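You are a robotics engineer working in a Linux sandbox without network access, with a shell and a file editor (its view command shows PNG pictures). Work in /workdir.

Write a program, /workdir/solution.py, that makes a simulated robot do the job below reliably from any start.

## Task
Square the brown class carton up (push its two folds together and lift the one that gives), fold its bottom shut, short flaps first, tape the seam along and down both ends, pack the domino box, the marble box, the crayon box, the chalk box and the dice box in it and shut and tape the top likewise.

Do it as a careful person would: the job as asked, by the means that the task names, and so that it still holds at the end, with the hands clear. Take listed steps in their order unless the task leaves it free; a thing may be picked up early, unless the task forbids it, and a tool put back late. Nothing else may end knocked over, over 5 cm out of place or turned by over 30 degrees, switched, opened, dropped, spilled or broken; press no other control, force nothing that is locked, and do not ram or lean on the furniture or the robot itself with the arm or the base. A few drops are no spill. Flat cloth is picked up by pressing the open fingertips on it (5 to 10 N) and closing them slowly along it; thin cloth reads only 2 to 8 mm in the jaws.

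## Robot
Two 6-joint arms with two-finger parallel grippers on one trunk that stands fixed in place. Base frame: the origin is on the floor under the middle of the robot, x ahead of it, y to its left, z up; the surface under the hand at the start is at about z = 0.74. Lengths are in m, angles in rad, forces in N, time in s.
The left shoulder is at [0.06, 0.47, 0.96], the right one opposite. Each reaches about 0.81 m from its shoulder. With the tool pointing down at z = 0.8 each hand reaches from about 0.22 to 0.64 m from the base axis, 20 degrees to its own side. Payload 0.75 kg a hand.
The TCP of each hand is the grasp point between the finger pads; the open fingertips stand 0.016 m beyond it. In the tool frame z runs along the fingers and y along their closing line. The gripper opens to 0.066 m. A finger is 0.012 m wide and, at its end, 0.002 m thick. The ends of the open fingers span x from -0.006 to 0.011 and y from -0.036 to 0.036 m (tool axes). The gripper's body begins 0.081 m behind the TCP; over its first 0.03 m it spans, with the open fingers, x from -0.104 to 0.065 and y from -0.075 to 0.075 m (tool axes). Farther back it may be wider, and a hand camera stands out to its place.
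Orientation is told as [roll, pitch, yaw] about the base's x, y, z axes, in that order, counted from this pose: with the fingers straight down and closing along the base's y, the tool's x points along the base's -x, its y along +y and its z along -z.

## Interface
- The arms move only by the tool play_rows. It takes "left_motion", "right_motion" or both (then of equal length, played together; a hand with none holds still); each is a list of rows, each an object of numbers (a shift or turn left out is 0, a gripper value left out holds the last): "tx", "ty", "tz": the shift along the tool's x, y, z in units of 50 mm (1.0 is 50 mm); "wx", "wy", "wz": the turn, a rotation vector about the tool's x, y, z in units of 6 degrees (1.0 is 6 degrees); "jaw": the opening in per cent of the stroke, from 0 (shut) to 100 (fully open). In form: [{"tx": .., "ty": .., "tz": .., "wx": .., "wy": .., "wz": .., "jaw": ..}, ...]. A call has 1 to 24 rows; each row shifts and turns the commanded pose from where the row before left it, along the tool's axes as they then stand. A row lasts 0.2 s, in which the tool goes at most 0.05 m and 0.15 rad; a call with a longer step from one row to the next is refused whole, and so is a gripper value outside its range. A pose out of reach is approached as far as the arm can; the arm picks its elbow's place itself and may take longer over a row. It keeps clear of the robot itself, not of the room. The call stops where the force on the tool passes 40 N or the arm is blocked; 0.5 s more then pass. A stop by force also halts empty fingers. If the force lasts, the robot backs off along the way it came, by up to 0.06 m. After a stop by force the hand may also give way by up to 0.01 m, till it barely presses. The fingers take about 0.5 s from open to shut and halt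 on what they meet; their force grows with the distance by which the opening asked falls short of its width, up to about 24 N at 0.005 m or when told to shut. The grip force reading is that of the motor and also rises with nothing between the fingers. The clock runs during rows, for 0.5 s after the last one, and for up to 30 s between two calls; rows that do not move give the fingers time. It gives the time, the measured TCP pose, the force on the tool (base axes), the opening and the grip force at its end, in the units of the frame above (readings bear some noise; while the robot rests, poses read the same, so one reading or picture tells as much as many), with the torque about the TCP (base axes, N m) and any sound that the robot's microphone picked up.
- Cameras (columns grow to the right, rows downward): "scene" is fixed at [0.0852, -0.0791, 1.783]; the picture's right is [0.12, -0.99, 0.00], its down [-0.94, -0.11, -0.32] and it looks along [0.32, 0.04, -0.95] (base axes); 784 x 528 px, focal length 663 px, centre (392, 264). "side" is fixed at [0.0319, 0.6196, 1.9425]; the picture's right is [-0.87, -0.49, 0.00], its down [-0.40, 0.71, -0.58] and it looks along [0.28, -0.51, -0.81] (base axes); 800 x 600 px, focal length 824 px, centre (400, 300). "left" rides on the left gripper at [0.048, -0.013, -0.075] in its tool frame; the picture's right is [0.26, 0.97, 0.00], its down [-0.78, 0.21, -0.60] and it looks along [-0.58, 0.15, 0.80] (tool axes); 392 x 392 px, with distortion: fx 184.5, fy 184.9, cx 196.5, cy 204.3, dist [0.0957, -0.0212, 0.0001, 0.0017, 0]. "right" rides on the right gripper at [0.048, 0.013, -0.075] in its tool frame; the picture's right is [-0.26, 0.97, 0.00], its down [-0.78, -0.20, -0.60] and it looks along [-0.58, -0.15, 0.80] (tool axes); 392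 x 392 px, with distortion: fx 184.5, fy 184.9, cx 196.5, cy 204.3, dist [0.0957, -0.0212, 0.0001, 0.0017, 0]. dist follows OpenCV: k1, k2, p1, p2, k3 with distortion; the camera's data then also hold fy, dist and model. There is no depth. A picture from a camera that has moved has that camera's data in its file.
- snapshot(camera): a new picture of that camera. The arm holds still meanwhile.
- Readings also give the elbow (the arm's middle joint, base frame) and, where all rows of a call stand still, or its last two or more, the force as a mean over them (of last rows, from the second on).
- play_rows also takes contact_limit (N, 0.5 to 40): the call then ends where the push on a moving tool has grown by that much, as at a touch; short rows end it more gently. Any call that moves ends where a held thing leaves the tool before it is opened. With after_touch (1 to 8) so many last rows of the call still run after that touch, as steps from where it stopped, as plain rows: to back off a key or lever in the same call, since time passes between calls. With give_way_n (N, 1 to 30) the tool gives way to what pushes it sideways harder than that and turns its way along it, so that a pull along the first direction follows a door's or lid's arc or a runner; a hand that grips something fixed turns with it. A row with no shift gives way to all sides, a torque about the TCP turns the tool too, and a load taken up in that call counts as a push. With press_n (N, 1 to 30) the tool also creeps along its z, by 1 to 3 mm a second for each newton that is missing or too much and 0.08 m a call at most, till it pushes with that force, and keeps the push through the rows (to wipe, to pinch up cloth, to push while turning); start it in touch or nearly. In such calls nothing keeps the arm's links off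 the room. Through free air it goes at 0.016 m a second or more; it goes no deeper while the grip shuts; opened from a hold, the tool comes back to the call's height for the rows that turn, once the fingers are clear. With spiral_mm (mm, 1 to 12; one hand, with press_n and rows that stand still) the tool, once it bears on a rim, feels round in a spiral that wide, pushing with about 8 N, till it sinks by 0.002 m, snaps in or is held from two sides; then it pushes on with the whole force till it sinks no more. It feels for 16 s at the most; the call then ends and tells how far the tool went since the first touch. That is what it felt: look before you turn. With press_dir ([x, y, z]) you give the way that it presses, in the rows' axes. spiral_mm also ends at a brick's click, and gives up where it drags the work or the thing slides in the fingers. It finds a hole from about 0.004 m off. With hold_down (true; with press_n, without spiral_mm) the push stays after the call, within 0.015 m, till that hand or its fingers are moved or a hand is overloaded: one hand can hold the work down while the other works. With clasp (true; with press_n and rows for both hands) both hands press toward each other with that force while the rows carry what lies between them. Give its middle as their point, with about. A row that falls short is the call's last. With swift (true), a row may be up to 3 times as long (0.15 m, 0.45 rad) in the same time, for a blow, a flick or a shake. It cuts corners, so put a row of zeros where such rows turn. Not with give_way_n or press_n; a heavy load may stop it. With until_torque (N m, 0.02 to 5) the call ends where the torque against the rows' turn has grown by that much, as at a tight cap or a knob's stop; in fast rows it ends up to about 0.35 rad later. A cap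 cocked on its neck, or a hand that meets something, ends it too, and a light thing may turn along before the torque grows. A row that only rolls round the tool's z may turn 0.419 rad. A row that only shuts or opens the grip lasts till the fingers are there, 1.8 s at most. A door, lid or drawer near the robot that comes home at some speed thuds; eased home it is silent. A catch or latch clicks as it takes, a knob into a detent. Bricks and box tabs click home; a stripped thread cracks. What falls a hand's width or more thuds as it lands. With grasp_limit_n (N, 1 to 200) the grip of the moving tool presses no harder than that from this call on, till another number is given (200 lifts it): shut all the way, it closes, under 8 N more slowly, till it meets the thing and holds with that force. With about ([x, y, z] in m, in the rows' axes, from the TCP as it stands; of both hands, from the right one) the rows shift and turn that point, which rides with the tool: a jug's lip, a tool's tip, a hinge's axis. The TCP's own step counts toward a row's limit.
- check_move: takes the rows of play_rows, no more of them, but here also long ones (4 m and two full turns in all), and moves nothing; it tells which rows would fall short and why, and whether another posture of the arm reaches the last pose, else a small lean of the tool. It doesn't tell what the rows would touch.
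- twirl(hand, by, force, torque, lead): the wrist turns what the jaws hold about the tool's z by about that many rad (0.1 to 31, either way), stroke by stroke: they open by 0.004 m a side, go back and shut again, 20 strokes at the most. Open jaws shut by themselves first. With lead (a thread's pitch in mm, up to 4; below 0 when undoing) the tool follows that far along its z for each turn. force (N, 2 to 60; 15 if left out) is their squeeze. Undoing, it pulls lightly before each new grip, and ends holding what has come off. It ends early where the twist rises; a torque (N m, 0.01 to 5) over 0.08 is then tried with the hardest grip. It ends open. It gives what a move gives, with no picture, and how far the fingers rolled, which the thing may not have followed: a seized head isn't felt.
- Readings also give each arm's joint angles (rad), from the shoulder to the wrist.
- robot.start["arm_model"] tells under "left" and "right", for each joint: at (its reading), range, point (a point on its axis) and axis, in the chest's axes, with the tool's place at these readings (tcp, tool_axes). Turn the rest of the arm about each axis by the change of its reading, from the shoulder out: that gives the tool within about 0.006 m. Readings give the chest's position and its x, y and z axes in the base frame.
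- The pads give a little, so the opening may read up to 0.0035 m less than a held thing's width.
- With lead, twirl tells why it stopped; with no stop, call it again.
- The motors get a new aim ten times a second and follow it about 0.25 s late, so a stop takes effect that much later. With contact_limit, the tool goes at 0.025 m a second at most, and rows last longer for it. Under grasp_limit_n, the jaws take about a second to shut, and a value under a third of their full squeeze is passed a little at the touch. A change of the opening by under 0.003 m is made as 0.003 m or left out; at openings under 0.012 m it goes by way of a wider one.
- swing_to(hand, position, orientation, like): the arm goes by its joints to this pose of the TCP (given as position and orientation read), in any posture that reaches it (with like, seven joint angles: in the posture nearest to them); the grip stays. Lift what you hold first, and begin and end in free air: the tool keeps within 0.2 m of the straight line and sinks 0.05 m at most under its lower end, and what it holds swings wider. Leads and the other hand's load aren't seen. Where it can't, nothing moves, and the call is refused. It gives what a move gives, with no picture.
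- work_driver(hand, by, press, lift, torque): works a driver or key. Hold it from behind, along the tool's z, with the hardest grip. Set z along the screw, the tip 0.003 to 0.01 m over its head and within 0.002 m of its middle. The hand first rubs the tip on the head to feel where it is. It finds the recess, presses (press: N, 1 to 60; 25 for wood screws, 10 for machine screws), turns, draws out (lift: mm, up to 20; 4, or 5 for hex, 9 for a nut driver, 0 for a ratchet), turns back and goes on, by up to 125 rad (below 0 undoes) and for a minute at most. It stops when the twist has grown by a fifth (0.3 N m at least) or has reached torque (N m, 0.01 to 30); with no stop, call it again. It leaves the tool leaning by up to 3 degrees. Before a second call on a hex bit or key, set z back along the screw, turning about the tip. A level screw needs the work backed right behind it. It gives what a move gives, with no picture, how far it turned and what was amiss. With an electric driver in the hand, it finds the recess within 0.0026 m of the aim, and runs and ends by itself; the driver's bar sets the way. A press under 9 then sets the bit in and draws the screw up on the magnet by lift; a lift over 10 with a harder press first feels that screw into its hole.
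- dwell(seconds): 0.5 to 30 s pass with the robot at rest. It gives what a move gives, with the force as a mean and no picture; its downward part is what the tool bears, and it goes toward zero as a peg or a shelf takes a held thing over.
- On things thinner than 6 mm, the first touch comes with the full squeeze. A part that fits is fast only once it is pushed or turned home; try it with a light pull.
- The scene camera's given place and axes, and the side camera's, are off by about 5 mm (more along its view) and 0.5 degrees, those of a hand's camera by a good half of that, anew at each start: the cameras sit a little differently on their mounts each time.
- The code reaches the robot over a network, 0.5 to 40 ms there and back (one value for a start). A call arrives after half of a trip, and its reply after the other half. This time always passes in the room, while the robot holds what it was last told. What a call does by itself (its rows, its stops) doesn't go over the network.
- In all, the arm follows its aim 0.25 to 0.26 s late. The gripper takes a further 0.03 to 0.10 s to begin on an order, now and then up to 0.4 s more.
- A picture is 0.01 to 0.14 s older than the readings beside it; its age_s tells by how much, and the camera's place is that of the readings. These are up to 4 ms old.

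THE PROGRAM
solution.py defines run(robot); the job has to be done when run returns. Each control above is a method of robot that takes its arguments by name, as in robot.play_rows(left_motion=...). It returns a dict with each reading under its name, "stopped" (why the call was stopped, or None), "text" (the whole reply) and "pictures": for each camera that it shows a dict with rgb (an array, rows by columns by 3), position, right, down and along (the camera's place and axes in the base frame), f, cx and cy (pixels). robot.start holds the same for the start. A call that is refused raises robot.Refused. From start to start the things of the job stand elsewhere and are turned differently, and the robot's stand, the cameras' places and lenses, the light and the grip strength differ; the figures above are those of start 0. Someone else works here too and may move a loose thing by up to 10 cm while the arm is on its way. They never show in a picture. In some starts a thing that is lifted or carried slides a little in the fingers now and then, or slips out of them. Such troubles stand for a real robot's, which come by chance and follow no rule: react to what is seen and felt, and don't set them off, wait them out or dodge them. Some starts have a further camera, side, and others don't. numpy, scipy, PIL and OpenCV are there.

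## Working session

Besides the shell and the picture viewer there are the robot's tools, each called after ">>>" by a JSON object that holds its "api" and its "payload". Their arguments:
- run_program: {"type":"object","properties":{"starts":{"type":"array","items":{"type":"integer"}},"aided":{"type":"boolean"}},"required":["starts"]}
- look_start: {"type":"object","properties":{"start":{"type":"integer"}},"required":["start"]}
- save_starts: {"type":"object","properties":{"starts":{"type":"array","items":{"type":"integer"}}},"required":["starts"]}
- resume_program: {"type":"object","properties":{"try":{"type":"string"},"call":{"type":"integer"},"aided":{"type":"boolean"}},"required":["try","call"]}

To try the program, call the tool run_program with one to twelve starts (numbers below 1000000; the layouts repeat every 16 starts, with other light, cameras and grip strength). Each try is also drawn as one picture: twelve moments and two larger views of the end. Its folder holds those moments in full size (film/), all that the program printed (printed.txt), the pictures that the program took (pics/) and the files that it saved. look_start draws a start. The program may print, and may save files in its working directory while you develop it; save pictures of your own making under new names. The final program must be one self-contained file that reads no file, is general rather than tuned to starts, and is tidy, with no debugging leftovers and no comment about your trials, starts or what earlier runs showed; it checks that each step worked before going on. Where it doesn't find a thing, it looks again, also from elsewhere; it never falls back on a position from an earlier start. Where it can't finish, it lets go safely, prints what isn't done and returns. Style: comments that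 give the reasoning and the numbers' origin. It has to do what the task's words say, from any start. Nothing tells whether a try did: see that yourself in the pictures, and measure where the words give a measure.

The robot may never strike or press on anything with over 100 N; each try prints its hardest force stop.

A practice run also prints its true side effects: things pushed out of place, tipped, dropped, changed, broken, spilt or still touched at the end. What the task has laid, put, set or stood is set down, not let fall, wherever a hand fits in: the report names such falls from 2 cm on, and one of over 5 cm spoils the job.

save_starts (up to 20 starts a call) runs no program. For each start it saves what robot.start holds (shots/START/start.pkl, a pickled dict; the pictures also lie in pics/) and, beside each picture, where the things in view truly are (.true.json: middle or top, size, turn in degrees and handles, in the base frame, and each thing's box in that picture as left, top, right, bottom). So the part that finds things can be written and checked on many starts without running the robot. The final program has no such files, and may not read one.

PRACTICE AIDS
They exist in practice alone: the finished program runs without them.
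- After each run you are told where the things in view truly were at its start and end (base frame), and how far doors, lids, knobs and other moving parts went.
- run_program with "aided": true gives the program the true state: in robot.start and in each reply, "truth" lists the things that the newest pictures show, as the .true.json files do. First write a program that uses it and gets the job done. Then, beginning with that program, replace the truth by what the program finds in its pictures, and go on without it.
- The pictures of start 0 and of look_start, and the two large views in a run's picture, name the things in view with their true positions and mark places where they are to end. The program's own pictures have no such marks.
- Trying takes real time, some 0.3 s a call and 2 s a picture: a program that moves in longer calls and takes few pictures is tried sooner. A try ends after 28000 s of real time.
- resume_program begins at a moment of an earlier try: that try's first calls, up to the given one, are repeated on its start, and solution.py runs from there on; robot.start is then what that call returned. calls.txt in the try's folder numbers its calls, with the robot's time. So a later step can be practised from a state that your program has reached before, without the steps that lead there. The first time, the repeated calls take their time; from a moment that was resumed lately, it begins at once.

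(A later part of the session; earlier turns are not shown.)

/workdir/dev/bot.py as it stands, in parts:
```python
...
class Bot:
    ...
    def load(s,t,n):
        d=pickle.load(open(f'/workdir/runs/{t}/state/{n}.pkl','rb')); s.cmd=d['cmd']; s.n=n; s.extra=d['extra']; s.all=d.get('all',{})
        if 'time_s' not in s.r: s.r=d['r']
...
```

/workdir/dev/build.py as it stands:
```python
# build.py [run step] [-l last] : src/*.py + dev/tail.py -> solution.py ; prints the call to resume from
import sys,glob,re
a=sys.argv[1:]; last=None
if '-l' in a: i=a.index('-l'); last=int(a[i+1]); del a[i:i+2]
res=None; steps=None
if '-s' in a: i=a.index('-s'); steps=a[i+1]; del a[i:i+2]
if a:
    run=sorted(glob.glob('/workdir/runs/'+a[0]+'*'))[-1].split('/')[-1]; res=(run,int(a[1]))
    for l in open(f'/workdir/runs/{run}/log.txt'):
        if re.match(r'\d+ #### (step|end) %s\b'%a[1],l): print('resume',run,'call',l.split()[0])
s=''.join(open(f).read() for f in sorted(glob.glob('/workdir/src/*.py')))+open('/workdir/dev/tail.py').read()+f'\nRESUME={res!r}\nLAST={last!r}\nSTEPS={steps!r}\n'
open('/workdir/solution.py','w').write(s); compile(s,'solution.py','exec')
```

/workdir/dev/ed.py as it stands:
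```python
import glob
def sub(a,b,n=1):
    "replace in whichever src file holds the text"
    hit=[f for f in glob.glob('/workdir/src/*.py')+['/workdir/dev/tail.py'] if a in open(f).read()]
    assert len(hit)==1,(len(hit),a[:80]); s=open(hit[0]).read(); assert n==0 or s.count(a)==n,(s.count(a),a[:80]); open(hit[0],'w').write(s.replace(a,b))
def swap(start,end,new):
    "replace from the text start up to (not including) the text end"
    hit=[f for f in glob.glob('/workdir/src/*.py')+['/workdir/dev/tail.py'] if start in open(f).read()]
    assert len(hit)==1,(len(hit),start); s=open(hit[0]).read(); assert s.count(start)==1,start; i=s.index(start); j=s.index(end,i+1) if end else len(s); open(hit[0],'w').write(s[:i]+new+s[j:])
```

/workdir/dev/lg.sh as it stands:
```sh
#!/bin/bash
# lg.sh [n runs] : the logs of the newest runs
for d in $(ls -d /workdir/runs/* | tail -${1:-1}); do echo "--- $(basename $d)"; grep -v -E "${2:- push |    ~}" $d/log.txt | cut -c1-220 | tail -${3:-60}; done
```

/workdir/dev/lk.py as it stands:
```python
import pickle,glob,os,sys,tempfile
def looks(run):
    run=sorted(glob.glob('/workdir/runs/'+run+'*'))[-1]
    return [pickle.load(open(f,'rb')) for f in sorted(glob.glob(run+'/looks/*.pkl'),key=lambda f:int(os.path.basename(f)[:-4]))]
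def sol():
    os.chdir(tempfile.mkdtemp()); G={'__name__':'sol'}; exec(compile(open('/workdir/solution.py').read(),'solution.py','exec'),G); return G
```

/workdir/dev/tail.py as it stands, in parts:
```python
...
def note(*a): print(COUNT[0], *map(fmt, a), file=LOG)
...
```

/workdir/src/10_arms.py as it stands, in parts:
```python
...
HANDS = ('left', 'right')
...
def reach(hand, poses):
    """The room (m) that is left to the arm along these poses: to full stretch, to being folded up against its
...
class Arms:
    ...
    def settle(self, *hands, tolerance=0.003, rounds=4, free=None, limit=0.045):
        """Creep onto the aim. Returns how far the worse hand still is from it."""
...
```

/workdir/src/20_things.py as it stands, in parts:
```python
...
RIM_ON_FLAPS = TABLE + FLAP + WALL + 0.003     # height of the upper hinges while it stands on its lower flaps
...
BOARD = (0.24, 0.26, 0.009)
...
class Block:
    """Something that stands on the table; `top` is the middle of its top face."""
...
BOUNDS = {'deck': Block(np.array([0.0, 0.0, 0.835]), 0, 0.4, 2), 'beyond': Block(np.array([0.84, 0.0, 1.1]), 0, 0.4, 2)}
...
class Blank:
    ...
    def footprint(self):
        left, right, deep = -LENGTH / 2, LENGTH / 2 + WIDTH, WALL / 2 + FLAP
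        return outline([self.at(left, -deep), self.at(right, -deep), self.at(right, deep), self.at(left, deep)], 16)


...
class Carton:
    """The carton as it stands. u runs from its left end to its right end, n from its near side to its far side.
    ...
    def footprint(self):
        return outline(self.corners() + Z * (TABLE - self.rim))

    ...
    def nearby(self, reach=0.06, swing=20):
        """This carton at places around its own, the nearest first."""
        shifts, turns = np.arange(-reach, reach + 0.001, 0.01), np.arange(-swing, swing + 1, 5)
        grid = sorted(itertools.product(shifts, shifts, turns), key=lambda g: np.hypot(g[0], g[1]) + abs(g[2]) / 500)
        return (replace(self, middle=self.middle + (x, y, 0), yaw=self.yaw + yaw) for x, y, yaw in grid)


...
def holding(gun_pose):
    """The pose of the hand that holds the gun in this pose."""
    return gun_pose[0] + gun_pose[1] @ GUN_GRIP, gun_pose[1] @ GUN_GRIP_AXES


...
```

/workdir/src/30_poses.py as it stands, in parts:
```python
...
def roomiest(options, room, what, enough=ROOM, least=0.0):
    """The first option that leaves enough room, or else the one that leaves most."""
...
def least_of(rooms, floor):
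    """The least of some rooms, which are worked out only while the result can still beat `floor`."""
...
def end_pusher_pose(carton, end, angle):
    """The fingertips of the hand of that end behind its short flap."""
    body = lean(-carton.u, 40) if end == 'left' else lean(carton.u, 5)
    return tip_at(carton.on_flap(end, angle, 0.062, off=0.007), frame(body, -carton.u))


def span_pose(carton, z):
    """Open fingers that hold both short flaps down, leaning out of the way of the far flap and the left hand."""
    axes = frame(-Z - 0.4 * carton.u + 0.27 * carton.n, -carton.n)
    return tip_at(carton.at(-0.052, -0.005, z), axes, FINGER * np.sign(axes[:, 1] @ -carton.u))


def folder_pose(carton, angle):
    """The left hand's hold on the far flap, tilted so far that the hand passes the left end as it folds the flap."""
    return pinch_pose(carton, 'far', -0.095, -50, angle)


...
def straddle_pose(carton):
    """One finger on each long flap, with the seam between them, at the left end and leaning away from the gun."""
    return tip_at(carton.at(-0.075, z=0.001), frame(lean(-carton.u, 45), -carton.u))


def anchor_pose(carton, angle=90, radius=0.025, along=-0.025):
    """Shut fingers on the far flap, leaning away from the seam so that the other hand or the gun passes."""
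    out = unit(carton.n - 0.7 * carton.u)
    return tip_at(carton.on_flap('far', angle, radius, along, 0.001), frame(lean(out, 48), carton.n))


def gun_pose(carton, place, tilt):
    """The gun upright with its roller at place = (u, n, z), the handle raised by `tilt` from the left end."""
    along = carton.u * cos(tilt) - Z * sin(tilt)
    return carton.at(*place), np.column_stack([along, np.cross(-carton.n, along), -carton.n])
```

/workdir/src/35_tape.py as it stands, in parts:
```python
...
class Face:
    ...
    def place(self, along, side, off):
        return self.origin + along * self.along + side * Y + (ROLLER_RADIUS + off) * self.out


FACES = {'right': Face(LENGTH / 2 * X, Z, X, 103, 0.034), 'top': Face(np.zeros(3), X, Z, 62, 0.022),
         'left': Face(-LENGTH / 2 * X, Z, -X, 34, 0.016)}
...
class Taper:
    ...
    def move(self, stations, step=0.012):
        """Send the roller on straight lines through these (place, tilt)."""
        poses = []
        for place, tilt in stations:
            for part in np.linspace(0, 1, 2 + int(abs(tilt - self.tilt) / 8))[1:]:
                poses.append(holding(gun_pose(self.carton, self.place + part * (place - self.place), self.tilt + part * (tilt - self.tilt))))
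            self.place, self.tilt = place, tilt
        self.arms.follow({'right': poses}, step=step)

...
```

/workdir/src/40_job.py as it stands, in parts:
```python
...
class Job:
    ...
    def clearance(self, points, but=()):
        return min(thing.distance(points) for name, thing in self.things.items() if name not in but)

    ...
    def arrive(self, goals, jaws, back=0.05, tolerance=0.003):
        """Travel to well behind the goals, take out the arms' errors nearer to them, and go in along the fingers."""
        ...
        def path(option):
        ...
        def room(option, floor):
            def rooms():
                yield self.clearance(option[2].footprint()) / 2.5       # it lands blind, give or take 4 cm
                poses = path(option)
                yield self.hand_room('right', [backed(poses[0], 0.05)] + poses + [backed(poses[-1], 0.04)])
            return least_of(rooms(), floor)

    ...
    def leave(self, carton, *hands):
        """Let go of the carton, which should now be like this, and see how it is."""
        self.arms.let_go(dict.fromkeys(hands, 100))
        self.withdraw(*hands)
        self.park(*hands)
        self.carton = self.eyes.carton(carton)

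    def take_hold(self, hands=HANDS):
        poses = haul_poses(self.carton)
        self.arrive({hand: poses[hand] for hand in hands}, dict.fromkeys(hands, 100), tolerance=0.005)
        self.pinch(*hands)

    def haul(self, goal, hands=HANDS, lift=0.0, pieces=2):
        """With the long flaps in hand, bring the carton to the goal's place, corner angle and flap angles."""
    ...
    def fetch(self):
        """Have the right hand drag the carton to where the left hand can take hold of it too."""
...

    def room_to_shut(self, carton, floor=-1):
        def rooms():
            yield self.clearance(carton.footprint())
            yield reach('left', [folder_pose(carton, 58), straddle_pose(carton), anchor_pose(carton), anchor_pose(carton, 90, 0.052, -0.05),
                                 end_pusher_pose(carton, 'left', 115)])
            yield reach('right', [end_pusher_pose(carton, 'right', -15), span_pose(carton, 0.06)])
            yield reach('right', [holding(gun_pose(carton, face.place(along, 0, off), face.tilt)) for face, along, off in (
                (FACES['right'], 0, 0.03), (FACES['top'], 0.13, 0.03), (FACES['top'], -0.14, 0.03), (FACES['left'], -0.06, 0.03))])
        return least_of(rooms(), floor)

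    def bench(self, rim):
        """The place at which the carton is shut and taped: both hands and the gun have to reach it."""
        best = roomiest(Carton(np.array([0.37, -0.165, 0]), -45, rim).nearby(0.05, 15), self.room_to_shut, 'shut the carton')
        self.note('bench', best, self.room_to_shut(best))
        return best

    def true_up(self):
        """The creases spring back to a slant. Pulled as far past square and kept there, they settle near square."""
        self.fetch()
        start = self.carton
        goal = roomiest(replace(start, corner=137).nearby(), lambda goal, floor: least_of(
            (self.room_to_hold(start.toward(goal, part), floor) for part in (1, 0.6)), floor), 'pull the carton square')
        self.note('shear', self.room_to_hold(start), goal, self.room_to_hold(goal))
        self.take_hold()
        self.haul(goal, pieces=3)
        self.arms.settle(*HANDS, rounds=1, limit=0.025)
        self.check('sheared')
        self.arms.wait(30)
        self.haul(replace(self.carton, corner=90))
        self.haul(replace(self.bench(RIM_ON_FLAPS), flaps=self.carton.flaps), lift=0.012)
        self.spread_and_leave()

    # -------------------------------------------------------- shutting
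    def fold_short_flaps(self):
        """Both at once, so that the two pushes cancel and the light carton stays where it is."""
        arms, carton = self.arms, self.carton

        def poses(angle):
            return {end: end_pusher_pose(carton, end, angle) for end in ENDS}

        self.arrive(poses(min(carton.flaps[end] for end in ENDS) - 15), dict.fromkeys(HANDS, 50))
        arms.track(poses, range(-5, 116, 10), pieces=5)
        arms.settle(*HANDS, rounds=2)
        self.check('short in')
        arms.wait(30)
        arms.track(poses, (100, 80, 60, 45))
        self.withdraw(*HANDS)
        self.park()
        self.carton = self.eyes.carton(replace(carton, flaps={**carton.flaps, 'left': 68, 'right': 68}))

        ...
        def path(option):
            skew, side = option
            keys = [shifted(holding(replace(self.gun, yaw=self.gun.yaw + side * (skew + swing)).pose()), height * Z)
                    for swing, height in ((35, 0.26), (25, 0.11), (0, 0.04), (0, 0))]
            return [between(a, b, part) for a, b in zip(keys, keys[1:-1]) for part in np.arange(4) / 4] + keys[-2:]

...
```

```bash
cd /workdir && cat > /tmp/g.py <<'E'
import sys,json; sys.path.insert(0,'/workdir/dev')
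from lk import *
L=json.load(open('/workdir/dev/layouts.json')); G=sol(); globals().update(G)
print(L['12'] if isinstance(L,dict) else L[12])
for k in (12,14,9,10):
    l=L[str(k)] if isinstance(L,dict) else L[k]
    j=object.__new__(Job); j.things=dict(BOUNDS); b=l['board']; j.things['board']=Block(np.array([b[0],b[1],0.749]),b[2],*BOARD[:2])
    print('layout',k,np.round(b,2))
    for yaw in (-30,-40,-50):
        print(' yaw',yaw)
        for y in (-0.14,-0.16,-0.18,-0.2,-0.22):
            print('  ',y,' '.join('%4.0f/%3.0f'%(1000*j.room_to_shut(Carton(np.array([x,y,0]),yaw,RIM_ON_FLAPS)),1000*j.clearance(Carton(np.array([x,y,0]),yaw,RIM_ON_FLAPS).footprint())) for x in (0.35,0.37,0.39,0.41,0.43)))
E
python3 /tmp/g.py | head -40; grep "~" runs/077*/log.txt | awk '$1>=136 && $1<=150' | cut -c1-140
```

```text
{'domino': [0.512, 0.089, 15.0], 'marble': [0.389, 0.036, 8.0], 'crayon': [0.355, 0.203, 10.0], 'chalk': [0.492, 0.187, 17.0], 'dice': [0.375, 0.119, 14.0], 'carton': [0.39568240966342105, -0.16149100029425623, -101.0], 'board': [0.42460000000000003, 0.1268, 105.0], 'gun': [0.39926170694062757, -0.5628995222976829, -14]}
layout 12 [  0.42   0.13 105.  ]
 yaw -30
   -0.14    1/  1   -1/ -1   -3/ -3   -9/ -9  -20/ -8
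   -0.16    1/  1   13/ 13    2/  2    0/  6  -17/ 11
   -0.18    1/  1    4/ 21    2/ 21   -1/ 25 -188/ 30
   -0.2  -14/  1 -207/ 21 -195/ 41  -21/ 44  -24/ 50
   -0.22  -34/  1  -36/ 21  -38/ 41  -40/ 61  -44/ 61
 yaw -40
   -0.14   -4/ -4   -9/ -9   -9/ -9   -9/ -9   -9/ -9
   -0.16    1/  1   -5/ -5   -1/ -1    4/  4 -156/  9
   -0.18    1/  1   13/ 13 -174/ 18 -162/ 23    3/ 28
   -0.2    1/  1 -177/ 21 -166/ 37    2/ 42  -11/ 48
   -0.22    1/  1    5/ 21   -1/ 41  -13/ 61  -26/ 61
 yaw -50
   -0.14   -9/ -9   -9/ -9   -9/ -9   -9/ -9   -8/ -8
   -0.16   -9/ -9   -4/ -4    1/  1   -2/  6  -16/ 12
   -0.18    5/  5 -131/ 15   -2/ 21  -16/ 26  -30/ 31
   -0.2 -139/  5   -4/ 25  -17/ 40  -30/ 45  -44/ 50
   -0.22   -7/  5  -19/ 25  -32/ 45  -45/ 64  -58/ 65
layout 14 [ 0.45  0.14 93.  ]
 yaw -30
   -0.14    1/  1   21/ 21   15/ 21   -2/ 22  -20/ 24
   -0.16    1/  1   21/ 21   17/ 41    0/ 42  -17/ 44
   -0.18    1/  1    4/ 21    2/ 41   -1/ 61 -188/ 61
   -0.2  -14/  1 -207/ 21 -195/ 41  -21/ 61  -24/ 61
   -0.22  -34/  1  -36/ 21  -38/ 41  -40/ 61  -44/ 61
 yaw -40
   -0.14    1/  1   13/ 13   14/ 14   15/ 15    9/ 16
   -0.16    1/  1   21/ 21   34/ 34   31/ 35 -156/ 36
   -0.18    1/  1   21/ 21 -174/ 41 -162/ 55    3/ 56
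   -0.2    1/  1 -177/ 21 -166/ 41    2/ 61  -11/ 61
   -0.22    1/  1    5/ 21   -1/ 41  -13/ 61  -26/ 61
 yaw -50
   -0.14    5/  5   10/ 10   11/ 11   12/ 12   -3/ 13
   -0.16    5/  5   25/ 25   12/ 31   -2/ 32  -16/ 33
   -0.18    5/  5 -131/ 25   -2/ 45  -16/ 52  -30/ 53
   -0.2 -139/  5   -4/ 25  -17/ 45  -30/ 65  -44/ 65
   -0.22   -7/  5  -19/ 25  -32/ 45  -45/ 65  -58/ 65
layout 9 [ 0.44  0.19 38.  ]
136     ~ l t=217.0 at [ 0.416 -0.077  0.997] miss [-7  0  5] rot [-1  1  1] bias [  6   4 -13] F [ 3 -6 12] w 0.0038 q [ 1.   0.6  1.  -0.2
136     ~ r t=217.0 at [ 0.404 -0.325  1.004] miss [-2  2 -2] rot [0 0 2] bias [ 0 -3  3] F [3 1 2] w 0.0026 q [0.4 0.1 1.7 0.1 1.4 1.2]
137     ~ l t=218.9 at [ 0.372 -0.06   0.999] miss [-6 -1 -9] rot [0 1 0] bias [  0   4 -10] F [ 5 -6 16] w 0.0046 q [ 1.1  0.5  1.2 -0.4  0
137     ~ r t=218.9 at [ 0.397 -0.316  1.008] miss [ -8   9 -18] rot [-1  3  2] bias [-1 -1  2] F [ 6 -2 17] w 0.0026 q [0.4 0.  1.7 0.1 1.4
138     ~ l t=221.1 at [ 0.379 -0.05   0.992] miss [-1  2 -4] rot [ 1  0 -1] bias [ -4   3 -17] F [ 4 -4 17] w 0.0052 q [ 1.   0.4  1.4 -0. 
138     ~ r t=221.1 at [ 0.379 -0.319  0.986] miss [-1 -1  2] rot [0 0 1] bias [ -8   6 -13] F [ 7 -2 10] w 0.0026 q [ 0.3 -0.1  2.   0.2  1
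139     ~ l t=223.2 at [ 0.386 -0.035  0.978] miss [3 0 2] rot [0 0 0] bias [ -5   4 -20] F [ 4 -4 12] w 0.0046 q [ 0.9  0.4  1.5  0.6  0.5 
139     ~ r t=223.2 at [ 0.363 -0.328  0.976] miss [ 5 -4  4] rot [-1 -1  0] bias [ -9   5 -11] F [5 0 6] w 0.0026 q [ 0.2 -0.3  2.2  0.6  0
141     ~ l t=225.5 at [ 0.374 -0.049  0.988] miss [2 0 0] rot [0 0 1] bias [ -3   5 -18] F [-1  1 13] w 0.0041 q [ 1.   0.4  1.4 -0.1  0.6 
141     ~ r t=225.5 at [ 0.373 -0.315  0.983] miss [ 7 -3  6] rot [ 0 -1 -1] bias [-5  2 -8] F [ 1  1 -3] w 0.0026 q [ 0.4 -0.1  2.   0.2  1
142     ~ l t=226.4 at [ 0.373 -0.051  0.988] miss [3 2 1] rot [ 0 -1  0] bias [  1   4 -18] F [-2  2 14] w 0.0038 q [ 1.   0.4  1.3 -0.1  0
142     ~ r t=226.4 at [ 0.381 -0.318  0.987] miss [-1  0  2] rot [ 0  0 -1] bias [ 7 -2  2] F [ 1  1 -8] w 0.0026 q [ 0.3 -0.1  1.9  0.2  1
143     ~ l t=227.1 at [ 0.373 -0.052  0.988] miss [3 3 1] rot [0 0 0] bias [  3   5 -18] F [-2  1 15] w 0.0038 q [ 1.1  0.4  1.3 -0.1  0.6 
143     ~ r t=227.1 at [ 0.382 -0.318  0.987] miss [-1  1  1] rot [ 0  0 -1] bias [ 6 -2  3] F [ 2  1 -7] w 0.0026 q [ 0.3 -0.1  1.9  0.2  1
144     ~ l t=228.1 at [ 0.371 -0.054  0.989] miss [ 1  2 -1] rot [0 1 1] bias [0 0 0] F [ 0 -1 11] w 0.0035 q [ 1.1  0.4  1.4 -0.1  0.6  0.
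144     ~ r t=228.1 at [ 0.382 -0.318  0.987] miss [0 0 0] rot [0 0 0] bias [0 0 0] F [ 2  2 -3] w 0.0026 q [ 0.3 -0.1  1.9  0.2  1.2  0.9]
145     ~ l t=229.2 at [ 0.372 -0.05   0.98 ] miss [ 1 -2  7] rot [-1  0  0] bias [0 0 0] F [0 1 1] w 0.0661 q [ 1.1  0.5  1.4 -0.1  0.6  0.
145     ~ r t=229.2 at [ 0.381 -0.318  0.987] miss [ 0 -1  0] rot [0 0 0] bias [0 0 0] F [1 1 0] w 0.0661 q [ 0.3 -0.1  1.9  0.2  1.2  0.9]
146     ~ l t=231.1 at [0.329 0.008 1.044] miss [ 0  1 19] rot [-2  0  0] bias [0 0 0] F [ 2 -3  1] w 0.0661 q [ 1.1  0.2  1.5 -0.2  0.7  0.
146     ~ r t=231.1 at [ 0.374 -0.343  1.09 ] miss [0 1 4] rot [ 0 -1  0] bias [0 0 0] F [ 0  0 -2] w 0.0661 q [ 0.3 -0.2  1.7  0.2  1.5  0.
147     ~ l t=236.0 at [0.219 0.552 1.121] miss [ 1 -2 -1] rot [-1  1  0] bias [0 0 0] F [1 1 2] w 0.0661 q [-0.5 -0.6  1.9 -0.   1.8 -0.5]
147     ~ r t=236.0 at [ 0.219 -0.621  1.117] miss [1 1 3] rot [-1  0  0] bias [0 0 0] F [ 2 -1  2] w 0.0661 q [-0.8 -0.4  1.8  0.   1.8 -0.
```

```bash
cd /workdir && python3 - <<'E'
import sys; sys.path.insert(0,'/workdir/dev')
from ed import *
swap("    def room_to_shut(","    def true_up(",'''    def room_to_shut(self, carton, floor=-1):
        def rooms():
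            yield self.clearance(carton.footprint()) + 0.008
            for pose in (folder_pose(carton, 58), straddle_pose(carton), anchor_pose(carton), anchor_pose(carton, 90, 0.052, -0.05),
                         end_pusher_pose(carton, 'left', 115)):
                yield reach('left', [pose])
            for pose in end_pusher_pose(carton, 'right', -15), span_pose(carton, 0.06):
                yield reach('right', [pose])
            for name, along in ('right', -0.04), ('top', 0.13), ('top', -0.14), ('left', -0.06):
                yield reach('right', [holding(gun_pose(carton, FACES[name].place(along, 0, 0.03), FACES[name].tilt))])
        return least_of(rooms(), floor)

    def bench(self, rim):
        """The place at which the carton is shut and taped: both hands and the gun have to reach it."""
        best = roomiest(Carton(np.array([0.375, -0.165, 0]), -42, rim).nearby(0.04, 10), self.room_to_shut, 'shut the carton', enough=0.03)
        self.note('bench', best, self.room_to_shut(best))
        return best

    def keep_at_bench(self, needed):
        """The light carton wanders as it is worked on, and is brought back when that leaves too little room."""
        for _ in range(2):
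            goal = replace(self.bench(self.carton.rim), corner=self.carton.corner, flaps=self.carton.flaps)
            self.note('room', self.room_to_shut(self.carton))
            if self.room_to_shut(self.carton) > min(needed, self.room_to_shut(goal) - 0.008):
                return
            self.fetch()
            self.take_hold()
            self.haul(goal, lift=0.01)
            self.arms.settle(*HANDS, rounds=2, free=Z, limit=0.025)
            self.leave(goal, *HANDS)

''')
sub("-0.095, -50, angle)","-0.095, -62, angle)")
sub('''        arms, carton = self.arms, self.carton

        def poses(angle):
            return {end:''','''        self.keep_at_bench(0.004)
        arms, carton = self.arms, self.carton

        def poses(angle):
            return {end:''')
sub('''        arms, carton = self.arms, self.carton
        self.arrive({'right': span_pose''','''        self.keep_at_bench(0.018)
        arms, carton = self.arms, self.carton
        self.arrive({'right': span_pose''')
sub('''                poses.append(holding(gun_pose(self.carton, self.place + part * (place - self.place), self.tilt + part * (tilt - self.tilt))))
''','''                # Beyond the right end the arm is at full stretch; with the gun less steep the hand stays nearer.
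                choice = [holding(gun_pose(self.carton, self.place + part * (place - self.place), self.tilt + part * (tilt - self.tilt) - less))
                          for less in range(0, 25, 2)]
                poses.append(next((pose for pose in choice if reach('right', [pose]) > 0.005), choice[0]))
''')
E
python3 dev/build.py 077 5 -l 9; python3 /tmp/g.py | head -20
```

```text
resume 077_start12 call 154
{'domino': [0.512, 0.089, 15.0], 'marble': [0.389, 0.036, 8.0], 'crayon': [0.355, 0.203, 10.0], 'chalk': [0.492, 0.187, 17.0], 'dice': [0.375, 0.119, 14.0], 'carton': [0.39568240966342105, -0.16149100029425623, -101.0], 'board': [0.42460000000000003, 0.1268, 105.0], 'gun': [0.39926170694062757, -0.5628995222976829, -14]}
layout 12 [  0.42   0.13 105.  ]
 yaw -30
   -0.14    9/  1    7/ -1    5/ -3   -1/ -9  -14/ -8
   -0.16    9/  1   21/ 13   10/  2   11/  6   -6/ 11
   -0.18    9/  1   26/ 21   21/ 21   15/ 25    1/ 30
   -0.2    9/  1    7/ 21    2/ 41   -4/ 44  -10/ 50
   -0.22   -8/  1  -13/ 21  -17/ 41  -23/ 61  -28/ 61
 yaw -40
   -0.14    4/ -4   -1/ -9   -1/ -9   -1/ -9   -1/ -9
   -0.16    9/  1    3/ -5    7/ -1   12/  4   16/  9
   -0.18    9/  1   21/ 13   26/ 18   17/ 23    3/ 28
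   -0.2    9/  1   27/ 21   15/ 37    2/ 42  -11/ 48
   -0.22    9/  1   10/ 21   -1/ 41  -13/ 61  -26/ 61
 yaw -50
   -0.14   -1/ -9   -1/ -9   -1/ -9   -1/ -9   -3/ -8
   -0.16   -1/ -9    4/ -4    9/  1   -2/  6  -16/ 12
   -0.18   13/  5   11/ 15   -2/ 21  -16/ 26  -30/ 31
   -0.2    8/  5   -4/ 25  -17/ 40  -30/ 45  -44/ 50
   -0.22   -7/  5  -19/ 25  -32/ 45  -45/ 64  -58/ 65
```

>>> {"api": "resume_program", "payload": {"try": "077_start12", "call": 154, "aided": true}}

```text
start 12: the program ran to its end; ended at 568 s after 306 calls; force stops 0; side effects: class carton back bottom is still touched; class gun is still touched; picture: runs/078_start12/film.png
truly, at the start (base frame, m): domino box middle [0.512, 0.089, 0.767], turned 15.0 degrees; brown class carton inside top [0.352, -0.153, 0.828], turned -101.0 degrees; marble box middle [0.389, 0.036, 0.768], turned 8.0 degrees; crayon box middle [0.355, 0.203, 0.763], turned 10.0 degrees; chalk box middle [0.492, 0.187, 0.762], turned 17.0 degrees; dice box middle [0.375, 0.119, 0.765], turned 14.0 degrees; brown class carton left wall middle [0.402, -0.128, 0.749], turned to 2.0 degrees (shut 90.0, open 0.0); brown class carton left bottom flap middle [0.314, -0.11, 0.749], turned to 0.0 degrees (shut 90.0, open 0.0); brown class carton front bottom flap middle [0.304, -0.144, 0.742], turned to 0.0 degrees (shut 90.0, open 0.0); brown class carton left top flap middle [0.491, -0.145, 0.749], turned to 0.0 degrees (shut 90.0, open 0.0); brown class carton back wall middle [0.363, -0.329, 0.752], turned to 178.0 degrees (shut 90.0, open 0.0); brown class carton front top flap middle [0.488, -0.18, 0.742], turned to 0.0 degrees (shut 90.0, open 0.0); brown class carton back bottom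 flap middle [0.27, -0.31, 0.752], turned to 0.0 degrees (shut 90.0, open 0.0); brown class carton back top flap middle [0.455, -0.347, 0.752], turned to 0.0 degrees (shut 90.0, open 0.0); brown class carton right wall middle [0.356, -0.363, 0.745], turned to 2.0 degrees (shut 90.0, open 0.0); brown class carton right bottom flap middle [0.267, -0.346, 0.745], turned to -0.0 degrees (shut 90.0, open 0.0)
truly, at the end (base frame, m): brown class carton middle [0.367, -0.236, 0.876], turned -34.0 degrees; domino box middle [0.512, 0.089, 0.767], turned 15.0 degrees; brown class carton inside top [0.416, -0.164, 0.92], turned -34.0 degrees; marble box middle [0.389, 0.036, 0.768], turned 7.0 degrees; crayon box middle [0.355, 0.203, 0.763], turned 10.0 degrees; chalk box middle [0.492, 0.187, 0.762], turned 17.0 degrees; dice box middle [0.375, 0.119, 0.765], turned 14.0 degrees; brown class carton left bottom flap middle [0.351, -0.12, 0.922], turned to 90.0 degrees (shut 90.0, open 0.0); brown class carton left wall middle [0.314, -0.096, 0.875], turned to 90.1 degrees (shut 90.0, open 0.0); brown class carton front bottom flap middle [0.392, -0.2, 0.927], turned to 89.4 degrees (shut 90.0, open 0.0); brown class carton back bottom flap middle [0.44, -0.127, 0.925], turned to 90.3 degrees (shut 90.0, open 0.0); blue tape gun middle [0.587, -0.298, 1.057], turned 125.0 degrees; brown class carton back wall middle [0.464, -0.092, 0.875], turned to 89.9 degrees (shut 90.0, open 0.0); brown class carton right bottom flap middle [0.481, -0.208, 0.922], turned to 90.0 degrees (shut 90.0, open 0.0); brown class carton left top flap middle [0.313, -0.096, 0.786], turned to -0.6 degrees (shut 90.0, open 0.0); brown class carton front top flap middle [0.366, -0.238, 0.783], turned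 to -0.9 degrees (shut 90.0, open 0.0)
truly, parts that move: brown class carton left wall turns from 90 (shut) to 0 (open) degrees: 2 at the start, 2 to 135 on the way, 90.1 at the end; brown class carton left bottom flap turns from 90 (shut) to 0 (open) degrees: 0 at the start, -11.4 to 130.2 on the way, 90 at the end; brown class carton front bottom flap turns from 90 (shut) to 0 (open) degrees: 0 at the start, -28.4 to 90.3 on the way, 89.4 at the end; brown class carton left top flap turns from 90 (shut) to 0 (open) degrees: 0 at the start, -0.9 to 0 on the way, -0.6 at the end; brown class carton back wall turns from 90 (shut) to 0 (open) degrees: 178 at the start, 45 to 178 on the way, 89.9 at the end; brown class carton front top flap turns from 90 (shut) to 0 (open) degrees: 0 at the start, -1.6 to 11.7 on the way, -0.9 at the end; brown class carton back bottom flap turns from 90 (shut) to 0 (open) degrees: 0 at the start, -33.9 to 90.3 on the way, 90.3 at the end; brown class carton back top flap turns from 90 (shut) to 0 (open) degrees: 0 at the start, -5.1 to 17.5 on the way, 12.4 at the end
failed 8 Snag('the tape does not take on the right end')
```

```bash
cd /workdir; dev/lg.sh 1 "    ~|heard" 120
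```

```text
--- 078_start12
154 #### step 5 fold_short_flaps t=242
154 bench C(0.395,-0.185 y-37.0 c90 L0 R0 N0 F0) 0.030
154 room 0.020
169 == short in t=262 C(0.386,-0.194 y-31.0 c88 L130 R114 N-11 F-14) rim 0.929 l miss [-7 -2 -2] F [ 5 -1 11] w 0.0333 r miss [ 2 -1  5] F [-4  0  1] w 0.0328
181 eyes carton C(0.377,-0.189 y-28.9 c88 L79 R68 N-11 F-14)
181 #### step 6 fold_far_flap t=309
181 bench C(0.395,-0.185 y-37.0 c90 L0 R0 N0 F0) 0.030
181 room 0.012
201 eyes carton C(0.391,-0.183 y-38.3 c91 L79 R68 N-11 F-14)
201 bench C(0.395,-0.185 y-37.0 c90 L0 R0 N0 F0) 0.030
201 room 0.029
215 == span t=358 C(0.400,-0.184 y-36.6 c92 L103 R91 N-12 F-19) rim 0.927 l miss [ 9 10 -3] F [-1 -2  3] w 0.0029 r miss [-1  0  2] F [1 2 2] w 0.0658
219 == far in t=365 C(0.404,-0.174 y-37.8 c92 L103 R91 N-20 F59) rim 0.927 l miss [ 7  7 -9] F [ 0 -7 15] w 0.0026 r miss [ 2 -4  2] F [0 6 2] w 0.0658
230 == far rest t=386 C(0.403,-0.179 y-38.0 c91 L104 R91 N-16 F32) rim 0.927 l miss [1 1 1] F [-2  3 -1] w 0.0000 r miss [ 1 -1  3] F [-1  2  4] w 0.0658
241 eyes carton C(0.403,-0.188 y-36.0 c90 L90 R90 N-11 F90)
241 #### step 7 fold_near_flap t=398
250 == near in t=411 C(0.423,-0.163 y-33.6 c90 L90 R90 N38 F90) rim 0.925 l miss [-7 -5  0] F [ 1  2 10] w 0.0000 r miss [-3  2 -7] F [-3 -5  9] w 0.0661
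254 == flat t=414 C(0.419,-0.169 y-33.6 c90 L90 R90 N83 F86) rim 0.926 l miss [-1 -2 24] F [ 4 -3 -2] w 0.0000 r miss [-2  0 -2] F [ 1 -4  9] w 0.0658
267 eyes carton C(0.417,-0.166 y-33.2 c90 L90 R90 N87 F90)
267 #### step 8 tape t=434
276 sag [0.   0.   0.01]
283    top 0.073 [0.076 0.002 0.019] 0.000 False False [-0.4  1.4  7.1]
284    top 0.080 [ 0.085 -0.001  0.019] 0.000 True False [-0.2  0.5  5.9]
285    top 0.088 [ 0.092 -0.002  0.019] 0.000 False False [-1.5 -0.4  4.9]
286    top 0.096 [ 0.1   -0.001  0.019] 0.000 False False [-2.  -0.6  3.7]
287    top 0.104 [ 0.108 -0.001  0.019] 0.000 True False [-2.4 -0.4  4.1]
288    top 0.112 [0.115 0.    0.018] 0.000 False False [-1.9 -0.3  3.8]
289    top 0.123 [ 0.13  -0.006  0.011] 0.000 False True [ 0.6 -1.7 -2.5]
291 == first t=466 C(0.418,-0.164 y-33.5 c90 L90 R90 N90 F90) rim 0.926 l miss [ -3  -1 -17] F [ 0 -1 13] w 0.0655 r miss [1 2 4] F [-2 -1 -7] w 0.0217
301    on right [ 0.116 -0.002 -0.051] 0 [ 9.  -2.4 -4.5] true [ 0.134 -0.003 -0.069] tilt 94
303    end -0.049 [ 0.116 -0.003 -0.047] 0.000 0 False [ 4.7 -2.4 -5.8] true [ 0.136 -0.003 -0.066] tilt 93
305    end -0.043 [ 0.115 -0.001 -0.038] 0.000 0 False [ 3.9 -3.1 -6.5] true [ 0.134 -0.    -0.055] tilt 93
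307    end -0.033 [ 0.115 -0.    -0.027] 0.000 1 False [ 3.4 -3.3 -6.8] true [ 0.135 -0.    -0.045] tilt 93
309    end -0.023 [ 0.115  0.    -0.018] 0.000 1 False [ 2.8 -3.1 -6.1] true [ 0.135  0.    -0.036] tilt 93
311    end -0.013 [ 0.115  0.    -0.009] 0.000 1 False [ 1.6 -3.1 -6.3] true [ 0.136  0.001 -0.027] tilt 93
313    end -0.003 [0.115 0.001 0.004] 0.000 2 False [ 0.4 -3.4 -7.1] true [ 0.137  0.003 -0.014] tilt 93
315    end 0.009 [0.115 0.001 0.014] 0.000 2 False [-1.  -3.  -7.1] true [ 0.134  0.002 -0.004] tilt 93
324    on right [ 0.117  0.006 -0.051] 0 [10.6 -1.5 -2.3] true [ 0.136  0.012 -0.071] tilt 95
326    end -0.048 [ 0.117  0.006 -0.045] 0.010 0 False [ 2.  -1.9 -5.4] true [ 0.135  0.012 -0.065] tilt 94
328    end -0.039 [ 0.117  0.01  -0.032] 0.010 0 False [ 1.8 -2.6 -5. ] true [ 0.135  0.016 -0.052] tilt 94
330    end -0.028 [ 0.117  0.009 -0.024] 0.010 1 False [ 0.9 -2.6 -6.4] true [ 0.135  0.016 -0.043] tilt 94
332    end -0.017 [ 0.117  0.011 -0.01 ] 0.010 1 False [ 0.3 -3.3 -6.6] true [ 0.135  0.016 -0.03 ] tilt 94
334    end -0.006 [ 0.117  0.011 -0.001] 0.010 1 False [-0.6 -3.1 -6.4] true [ 0.136  0.017 -0.02 ] tilt 94
336    end 0.003 [0.117 0.01  0.007] 0.010 1 False [-0.4 -3.6 -6.4] true [ 0.137  0.018 -0.012] tilt 93
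338    end 0.011 [0.116 0.011 0.015] 0.010 1 False [-1.3 -3.5 -5.8] true [ 0.136  0.017 -0.004] tilt 94
348    on right [ 0.116 -0.014 -0.052] 0 [ 9.3 -1.4 -3.9] true [ 0.136 -0.006 -0.073] tilt 95
350    end -0.050 [ 0.116 -0.015 -0.048] -0.010 0 False [ 4.1 -3.9 -6.9] true [ 0.136 -0.006 -0.07 ] tilt 94
352    end -0.042 [ 0.116 -0.01  -0.036] -0.010 0 False [ 3.3 -3.2 -5.3] true [ 0.136 -0.001 -0.057] tilt 94
354    end -0.031 [ 0.116 -0.01  -0.026] -0.010 1 False [ 2.  -3.4 -6.4] true [ 0.136 -0.    -0.047] tilt 94
356    end -0.021 [ 0.116 -0.01  -0.017] -0.010 1 False [ 1.2 -2.6 -5.5] true [ 0.137  0.001 -0.038] tilt 94
358    end -0.012 [ 0.116 -0.01  -0.007] -0.010 1 False [ 1.5 -3.2 -6. ] true [ 0.134  0.001 -0.027] tilt 94
360    end -0.002 [ 0.116 -0.009  0.003] -0.010 2 False [ 1.1 -2.8 -6. ] true [ 0.135  0.002 -0.017] tilt 94
362    end 0.008 [ 0.116 -0.01   0.013] -0.010 2 False [ 0.  -2.  -6.6] true [ 0.135 -0.001 -0.007] tilt 94
372    on right [ 0.118  0.017 -0.052] 0 [ 9.3 -0.8 -3.8] true [ 0.135  0.029 -0.075] tilt 95
374    end -0.051 [ 0.118  0.017 -0.049] 0.020 0 False [ 4.  -1.4 -5.8] true [ 0.136  0.03  -0.071] tilt 95
376    end -0.042 [ 0.118  0.019 -0.035] 0.020 0 False [ 2.5 -4.  -7.1] true [ 0.136  0.034 -0.057] tilt 94
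378    end -0.030 [ 0.118  0.02  -0.025] 0.020 0 False [ 2.1 -3.9 -5.9] true [ 0.136  0.034 -0.046] tilt 94
380    end -0.019 [ 0.118  0.02  -0.014] 0.020 0 False [ 1.4 -4.8 -6.6] true [ 0.135  0.033 -0.035] tilt 94
382    end -0.008 [ 0.118  0.02  -0.002] 0.020 0 False [-0.6 -4.  -5.5] true [ 0.137  0.034 -0.023] tilt 94
384    end 0.003 [0.118 0.02  0.008] 0.020 0 False [-0.4 -2.9 -5.5] true [ 0.136  0.034 -0.013] tilt 94
386    end 0.012 [0.117 0.02  0.016] 0.020 0 False [-0.7 -3.1 -6.9] true [ 0.135  0.036 -0.005] tilt 94
395    on right [ 0.117 -0.024 -0.051] 0 [10.3 -2.7 -2.7] true [ 0.136 -0.012 -0.076] tilt 95
397    end -0.051 [ 0.117 -0.024 -0.05 ] -0.020 0 False [ 5.  -2.9 -6.2] true [ 0.135 -0.013 -0.073] tilt 94
399    end -0.045 [ 0.117 -0.022 -0.04 ] -0.020 0 False [ 3.5 -3.2 -5.9] true [ 0.136 -0.009 -0.062] tilt 94
401    end -0.033 [ 0.117 -0.02  -0.027] -0.020 0 False [ 2.3 -3.3 -6.4] true [ 0.135 -0.006 -0.05 ] tilt 94
403    end -0.024 [ 0.117 -0.02  -0.02 ] -0.020 1 False [ 2.  -3.4 -5.7] true [ 0.135 -0.005 -0.043] tilt 94
405    end -0.016 [ 0.116 -0.021 -0.012] -0.020 1 False [ 3.8 -2.3 -6.1] true [ 0.135 -0.006 -0.034] tilt 94
407    end -0.005 [ 0.117 -0.019  0.001] -0.020 1 False [ 0.9 -3.  -6.6] true [ 0.135 -0.007 -0.021] tilt 94
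409    end 0.005 [ 0.117 -0.02   0.009] -0.020 2 False [ 0.9 -3.2 -6.5] true [ 0.137 -0.006 -0.014] tilt 93
419    on right [ 0.118  0.026 -0.052] 0 [10.5 -1.6 -3.2] true [ 0.137  0.038 -0.077] tilt 95
421    end -0.049 [ 0.118  0.026 -0.046] 0.030 0 False [ 4.2 -2.6 -5.8] true [ 0.134  0.04  -0.069] tilt 95
423    end -0.039 [ 0.118  0.029 -0.032] 0.030 0 False [ 2.2 -3.4 -6.6] true [ 0.137  0.044 -0.056] tilt 94
425    end -0.025 [ 0.118  0.03  -0.018] 0.030 0 False [-0.6 -2.6 -6.8] true [ 0.136  0.045 -0.042] tilt 94
427    end -0.013 [ 0.118  0.031 -0.008] 0.030 0 False [-1.1 -3.6 -5.7] true [ 0.134  0.046 -0.031] tilt 95
429    end -0.004 [ 0.118  0.031 -0.   ] 0.030 0 False [-0.8 -4.  -6.9] true [ 0.137  0.047 -0.023] tilt 94
431    end 0.004 [0.118 0.031 0.008] 0.030 0 False [-2.1 -3.2 -6.3] true [ 0.136  0.047 -0.015] tilt 94
433    end 0.012 [0.118 0.03  0.016] 0.030 0 False [-2.2 -2.9 -8.3] true [ 0.135  0.045 -0.007] tilt 94
442    on right [ 0.117 -0.035 -0.051] 0 [ 9.6 -2.6 -3.1] true [ 0.137 -0.024 -0.077] tilt 94
444    end -0.050 [ 0.117 -0.034 -0.048] -0.030 0 False [ 3.3 -3.2 -5.9] true [ 0.138 -0.022 -0.074] tilt 94
446    end -0.042 [ 0.116 -0.031 -0.037] -0.030 0 False [ 2.6 -2.6 -6.5] true [ 0.136 -0.018 -0.062] tilt 94
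448    end -0.031 [ 0.116 -0.03  -0.026] -0.030 0 False [ 1.9 -3.4 -5.2] true [ 0.136 -0.017 -0.052] tilt 94
450    end -0.022 [ 0.116 -0.03  -0.018] -0.030 0 False [ 1.9 -2.4 -6.9] true [ 0.136 -0.017 -0.043] tilt 94
452    end -0.013 [ 0.116 -0.03  -0.008] -0.030 0 False [ 2.9 -2.6 -6.4] true [ 0.135 -0.018 -0.032] tilt 94
454    end -0.004 [ 0.116 -0.029  0.001] -0.030 0 False [ 0.9 -3.2 -5.6] true [ 0.135 -0.018 -0.023] tilt 94
456    end 0.004 [ 0.116 -0.03   0.008] -0.030 0 False [ 1.8 -2.7 -5.9] true [ 0.137 -0.016 -0.017] tilt 93
458    end 0.014 [ 0.116 -0.029  0.019] -0.030 0 False [ 0.1 -3.2 -5.7] true [ 0.135 -0.014 -0.004] tilt 94
459 FAILED Snag('the tape does not take on the right end') end:713 < tape:1130 < run:1302
460 == failed t=568 C(0.415,-0.164 y-34.0 c90 L90 R90 N89 F90) rim 0.926 l miss [ -2  -2 -17] F [ 0  0 12] w 0.0655 r miss [0 3 4] F [-4 -1 -6] w 0.0223
```

```bash
cd /workdir && grep -l -i "rip" runs/*/printed.txt | tr '\n' ' '; ls runs/078*/pics | tail -8; python3 - <<'E'
import cv2,glob,numpy as np
fs=sorted(glob.glob('/workdir/runs/078*/pics/*side.png'),key=lambda f:int(f.split('/')[-1].split('_')[0]))
a=cv2.imread(fs[-1]); print(fs[-1]); b=cv2.imread(glob.glob('/workdir/runs/078*/film.png')[0])
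cv2.imwrite('v/m.png',np.hstack([a,cv2.resize(b[600:,:640],(960,600))]))
E
```

```text
runs/002_start2/printed.txt runs/008_start0/printed.txt runs/022_start0/printed.txt runs/038_start0/printed.txt runs/040_start0/printed.txt runs/041_start0/printed.txt runs/042_start0/printed.txt runs/043_start0/printed.txt runs/044_start0/printed.txt runs/045_start0/printed.txt runs/051_start0/printed.txt runs/052_start0/printed.txt runs/053_start0/printed.txt 496_side.json
496_side.png
498_side.json
498_side.png
500_side.json
500_side.png
502_scene.json
502_scene.png
/workdir/runs/078_start12/pics/500_side.png
```

View /workdir/v/m.png

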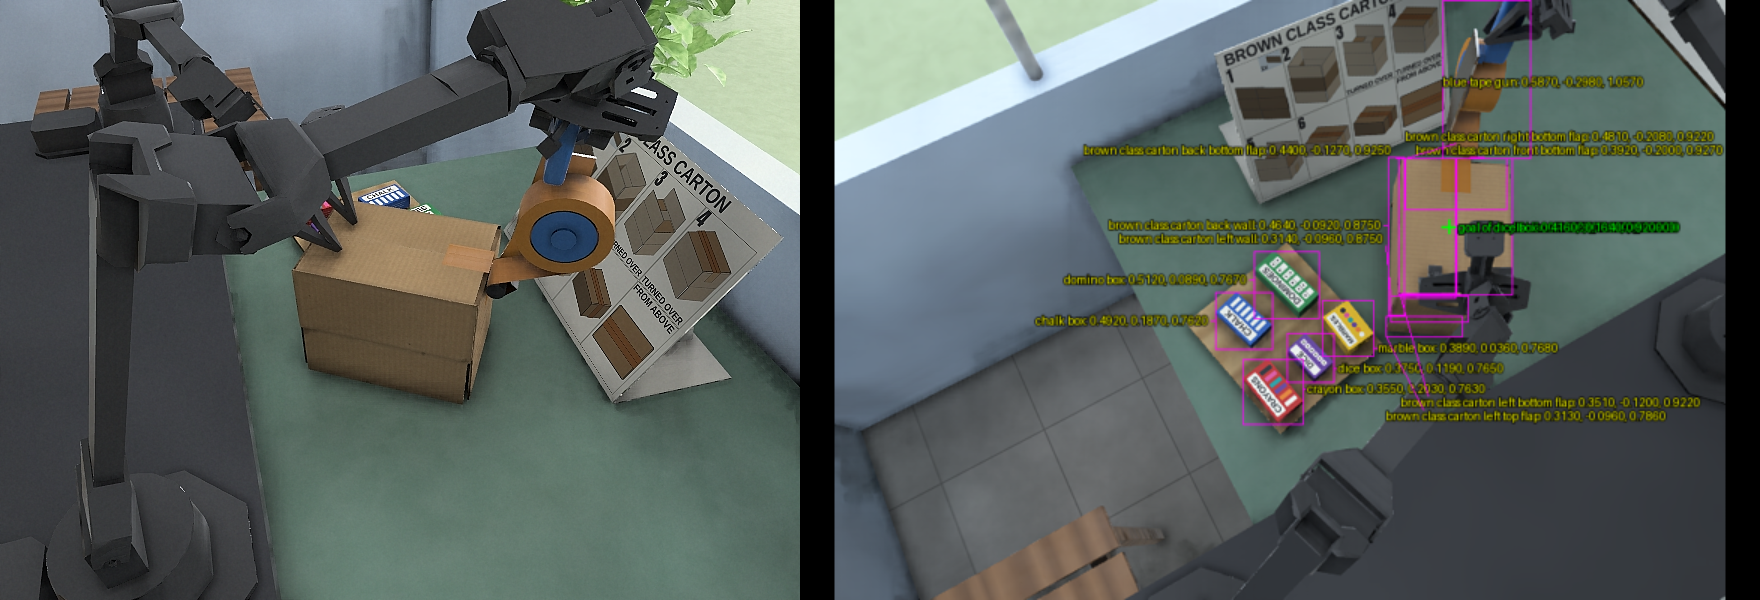

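```bash
cd /workdir && for r in 043 044 045 052 053; do echo "-- $r"; grep -i -B0 -A1 "rip\|snap" runs/${r}_start0/printed.txt | cut -c1-170 | head -40; done; grep -i "heard" runs/078*/log.txt | head -20
```

```text
-- 043
   !! 332 heard: rip
333 on read [-118.   14.   14.] F [-2.4 -1.6  4. ] w 0.0219 true [-121.    4.   10.] psi 63 swivel -3
--
   !! 336 heard: rip
337 -0.065 read [-74.   9.  14.] F [-2.1 -2.3  2.9] w 0.022 true [-81.   3.  11.] psi 62 swivel -2
   !! 338 heard: rip
339 -0.045 read [-55.   8.  15.] F [-1.4 -3.3  3.8] w 0.022 true [-62.   2.  11.] psi 62 swivel -2
   !! 340 heard: rip
341 -0.025 read [-35.   9.  15.] F [-1.2 -3.5  3.5] w 0.022 true [-41.   4.  12.] psi 62 swivel -1
--
   !! 350 heard: rip, rip
351 0.01 read [-1.  8. 17.] F [-0.9 -2.5  3.5] w 0.022 true [-3.  9. 11.] psi 60 swivel -0
   !! 352 heard: rip
353 0.04 read [26. 10. 17.] F [-0.5  0.6  2.9] w 0.022 true [23.  8. 12.] psi 59 swivel -1
   !! 354 heard: rip
355 0.07 read [57. 11. 18.] F [-1.5  2.4  2.7] w 0.022 true [54. 10. 12.] psi 59 swivel -1
-- 044
   !! 364 heard: snap, rip
365 0.07 read [68. -2. 18.] F [0.5 2.3 3.6] w 0.022 true [66. -0. 11.] psi 58 swivel -0
   !! 366 heard: rip, rip
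367 0.02 read [18. -6. 17.] F [ 1.9 -2.9  5.6] w 0.022 true [15. -6. 11.] psi 58 swivel -1
   !! 368 heard: rip
369 0.05 read [36. -1. 18.] F [-2.5  1.6  1.7] w 0.022 true [34. -3. 11.] psi 57 swivel -1
   !! 370 heard: rip
371 0.08 read [65. -1. 18.] F [-2.1  1.7  2. ] w 0.022 true [61. -2. 11.] psi 56 swivel -1
   !! 372 heard: rip
373 0.105 read [90. -1. 18.] F [-2.   1.4  1.9] w 0.022 true [86. -2. 11.] psi 56 swivel -1
   !! 374 heard: rip
375 0.13 read [114.  -1.  19.] F [-2.2  0.9  2.9] w 0.022 true [111.  -2.  11.] psi 56 swivel -1
-- 045
   !! 383 heard: rip
384 0.0 read [136.  -1. -16.] F [ 6.5 -1.  -4.1] w 0.0219 true [127.   9. -28.] psi 2 swivel 1
   !! 385 heard: rip
386 -0.02 read [136.  -2. -30.] F [ 4.  -0.5 -3. ] w 0.0219 true [126.   9. -45.] psi 4 swivel 1
--
   !! 404 heard: snap
405 off read [180.   5.   9.] F [-1.6  3.2 -6. ] w 0.022 true [196.  12.  -3.] psi 73 swivel 2
-- 052
   !! 315 heard: rip, rip, rip
   !! 319 heard: snap
   !! 321 heard: rip
322 15 m [ 0.382 -0.153] -28 read [-107.  -10.   22.] F [0.9 0.2 2.5] true [-115.   -1.   14.] psi 13
   !! 323 heard: rip
324 15 m [ 0.382 -0.153] -28 read [-85.  -5.  19.] F [-1.2  2.3  0.8] true [-94.   3.  11.] psi 13
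   !! 328 heard: rip
329 25 m [ 0.382 -0.153] -28 read [-108.  -12.   23.] F [1.5 0.1 2.8] true [-113.   -5.   12.] psi 24
   !! 330 heard: rip
331 25 m [ 0.382 -0.153] -28 read [-85.  -5.  21.] F [-0.6  0.6  2.2] true [-92.  -0.  12.] psi 23
   !! 335 heard: rip
336 35 m [ 0.382 -0.153] -28 read [-110.   -8.   23.] F [ 1.1 -0.4  3.1] true [-112.   -4.   12.] psi 34
   !! 337 heard: rip
338 35 m [ 0.382 -0.153] -28 read [-88.  -3.  22.] F [-0.8 -2.   1.6] true [-91.  -2.  12.] psi 33
   !! 342 heard: rip
343 45 m [ 0.382 -0.153] -28 read [-110.   -4.   20.] F [ 1.2 -1.5  4.9] true [-113.   -8.   12.] psi 43
   !! 344 heard: rip
345 45 m [ 0.382 -0.153] -28 read [-90.   3.  18.] F [-0.5 -2.7  2.8] true [-97.  -3.  13.] psi 41
   !! 347 heard: snap
   !! 349 heard: rip
350 125 m [ 0.382 -0.153] -28 read [51.  5. 10.] F [-2.9 -2.9  3. ] true [60. -1. 13.] psi 130
   !! 351 heard: rip
352 125 m [ 0.382 -0.153] -28 read [75.  7. 10.] F [-2.9 -2.7  2. ] true [83.  2. 12.] psi 130
   !! 353 heard: snap
   !! 356 heard: rip
357 115 m [ 0.382 -0.153] -28 read [53.  5. 11.] F [-2.2 -3.3  3.3] true [62.  2. 13.] psi 120
   !! 358 heard: rip
359 115 m [ 0.382 -0.153] -28 read [76.  4. 10.] F [-2.  -2.   1.9] true [86.  2. 13.] psi 120
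   !! 360 heard: snap
   !! 363 heard: rip
364 105 m [ 0.382 -0.153] -28 read [51.  1. 13.] F [-1.5 -2.4  4.3] true [59. -0. 12.] psi 109
   !! 365 heard: rip
366 105 m [ 0.382 -0.153] -28 read [76.  1. 12.] F [-2.2 -1.8  5. ] true [85.  0. 12.] psi 110
   !! 367 heard: snap
-- 053
   !! 319 heard: rip
320 (-0.09, -0.01) m [ 0.388 -0.142] -27 read [-119.   13.  -38.] F [-3.7  1.5 -6.9] true [-139.    1.  -51.] psi 97
   !! 321 heard: rip
322 (-0.09, 0) m [ 0.388 -0.142] -27 read [-120.   12.  -27.] F [-3.5  1.9 -6.9] true [-139.    1.  -39.] psi 97
--
   !! 327 heard: rip
328 (-0.09, 0.02) m [ 0.388 -0.142] -27 read [-118.   11.   -4.] F [-8.2 -3.3 -2.8] true [-140.   -0.  -13.] psi 88
281   !! heard: rip
284   !! heard: rip
287   !! heard: rip
292   !! heard: snap
306   !! heard: rip
312   !! heard: rip
317   !! heard: snap
329   !! heard: rip
340   !! heard: snap
353   !! heard: rip
359   !! heard: rip
364   !! heard: snap
402   !! heard: rip
408   !! heard: rip
411   !! heard: snap
```

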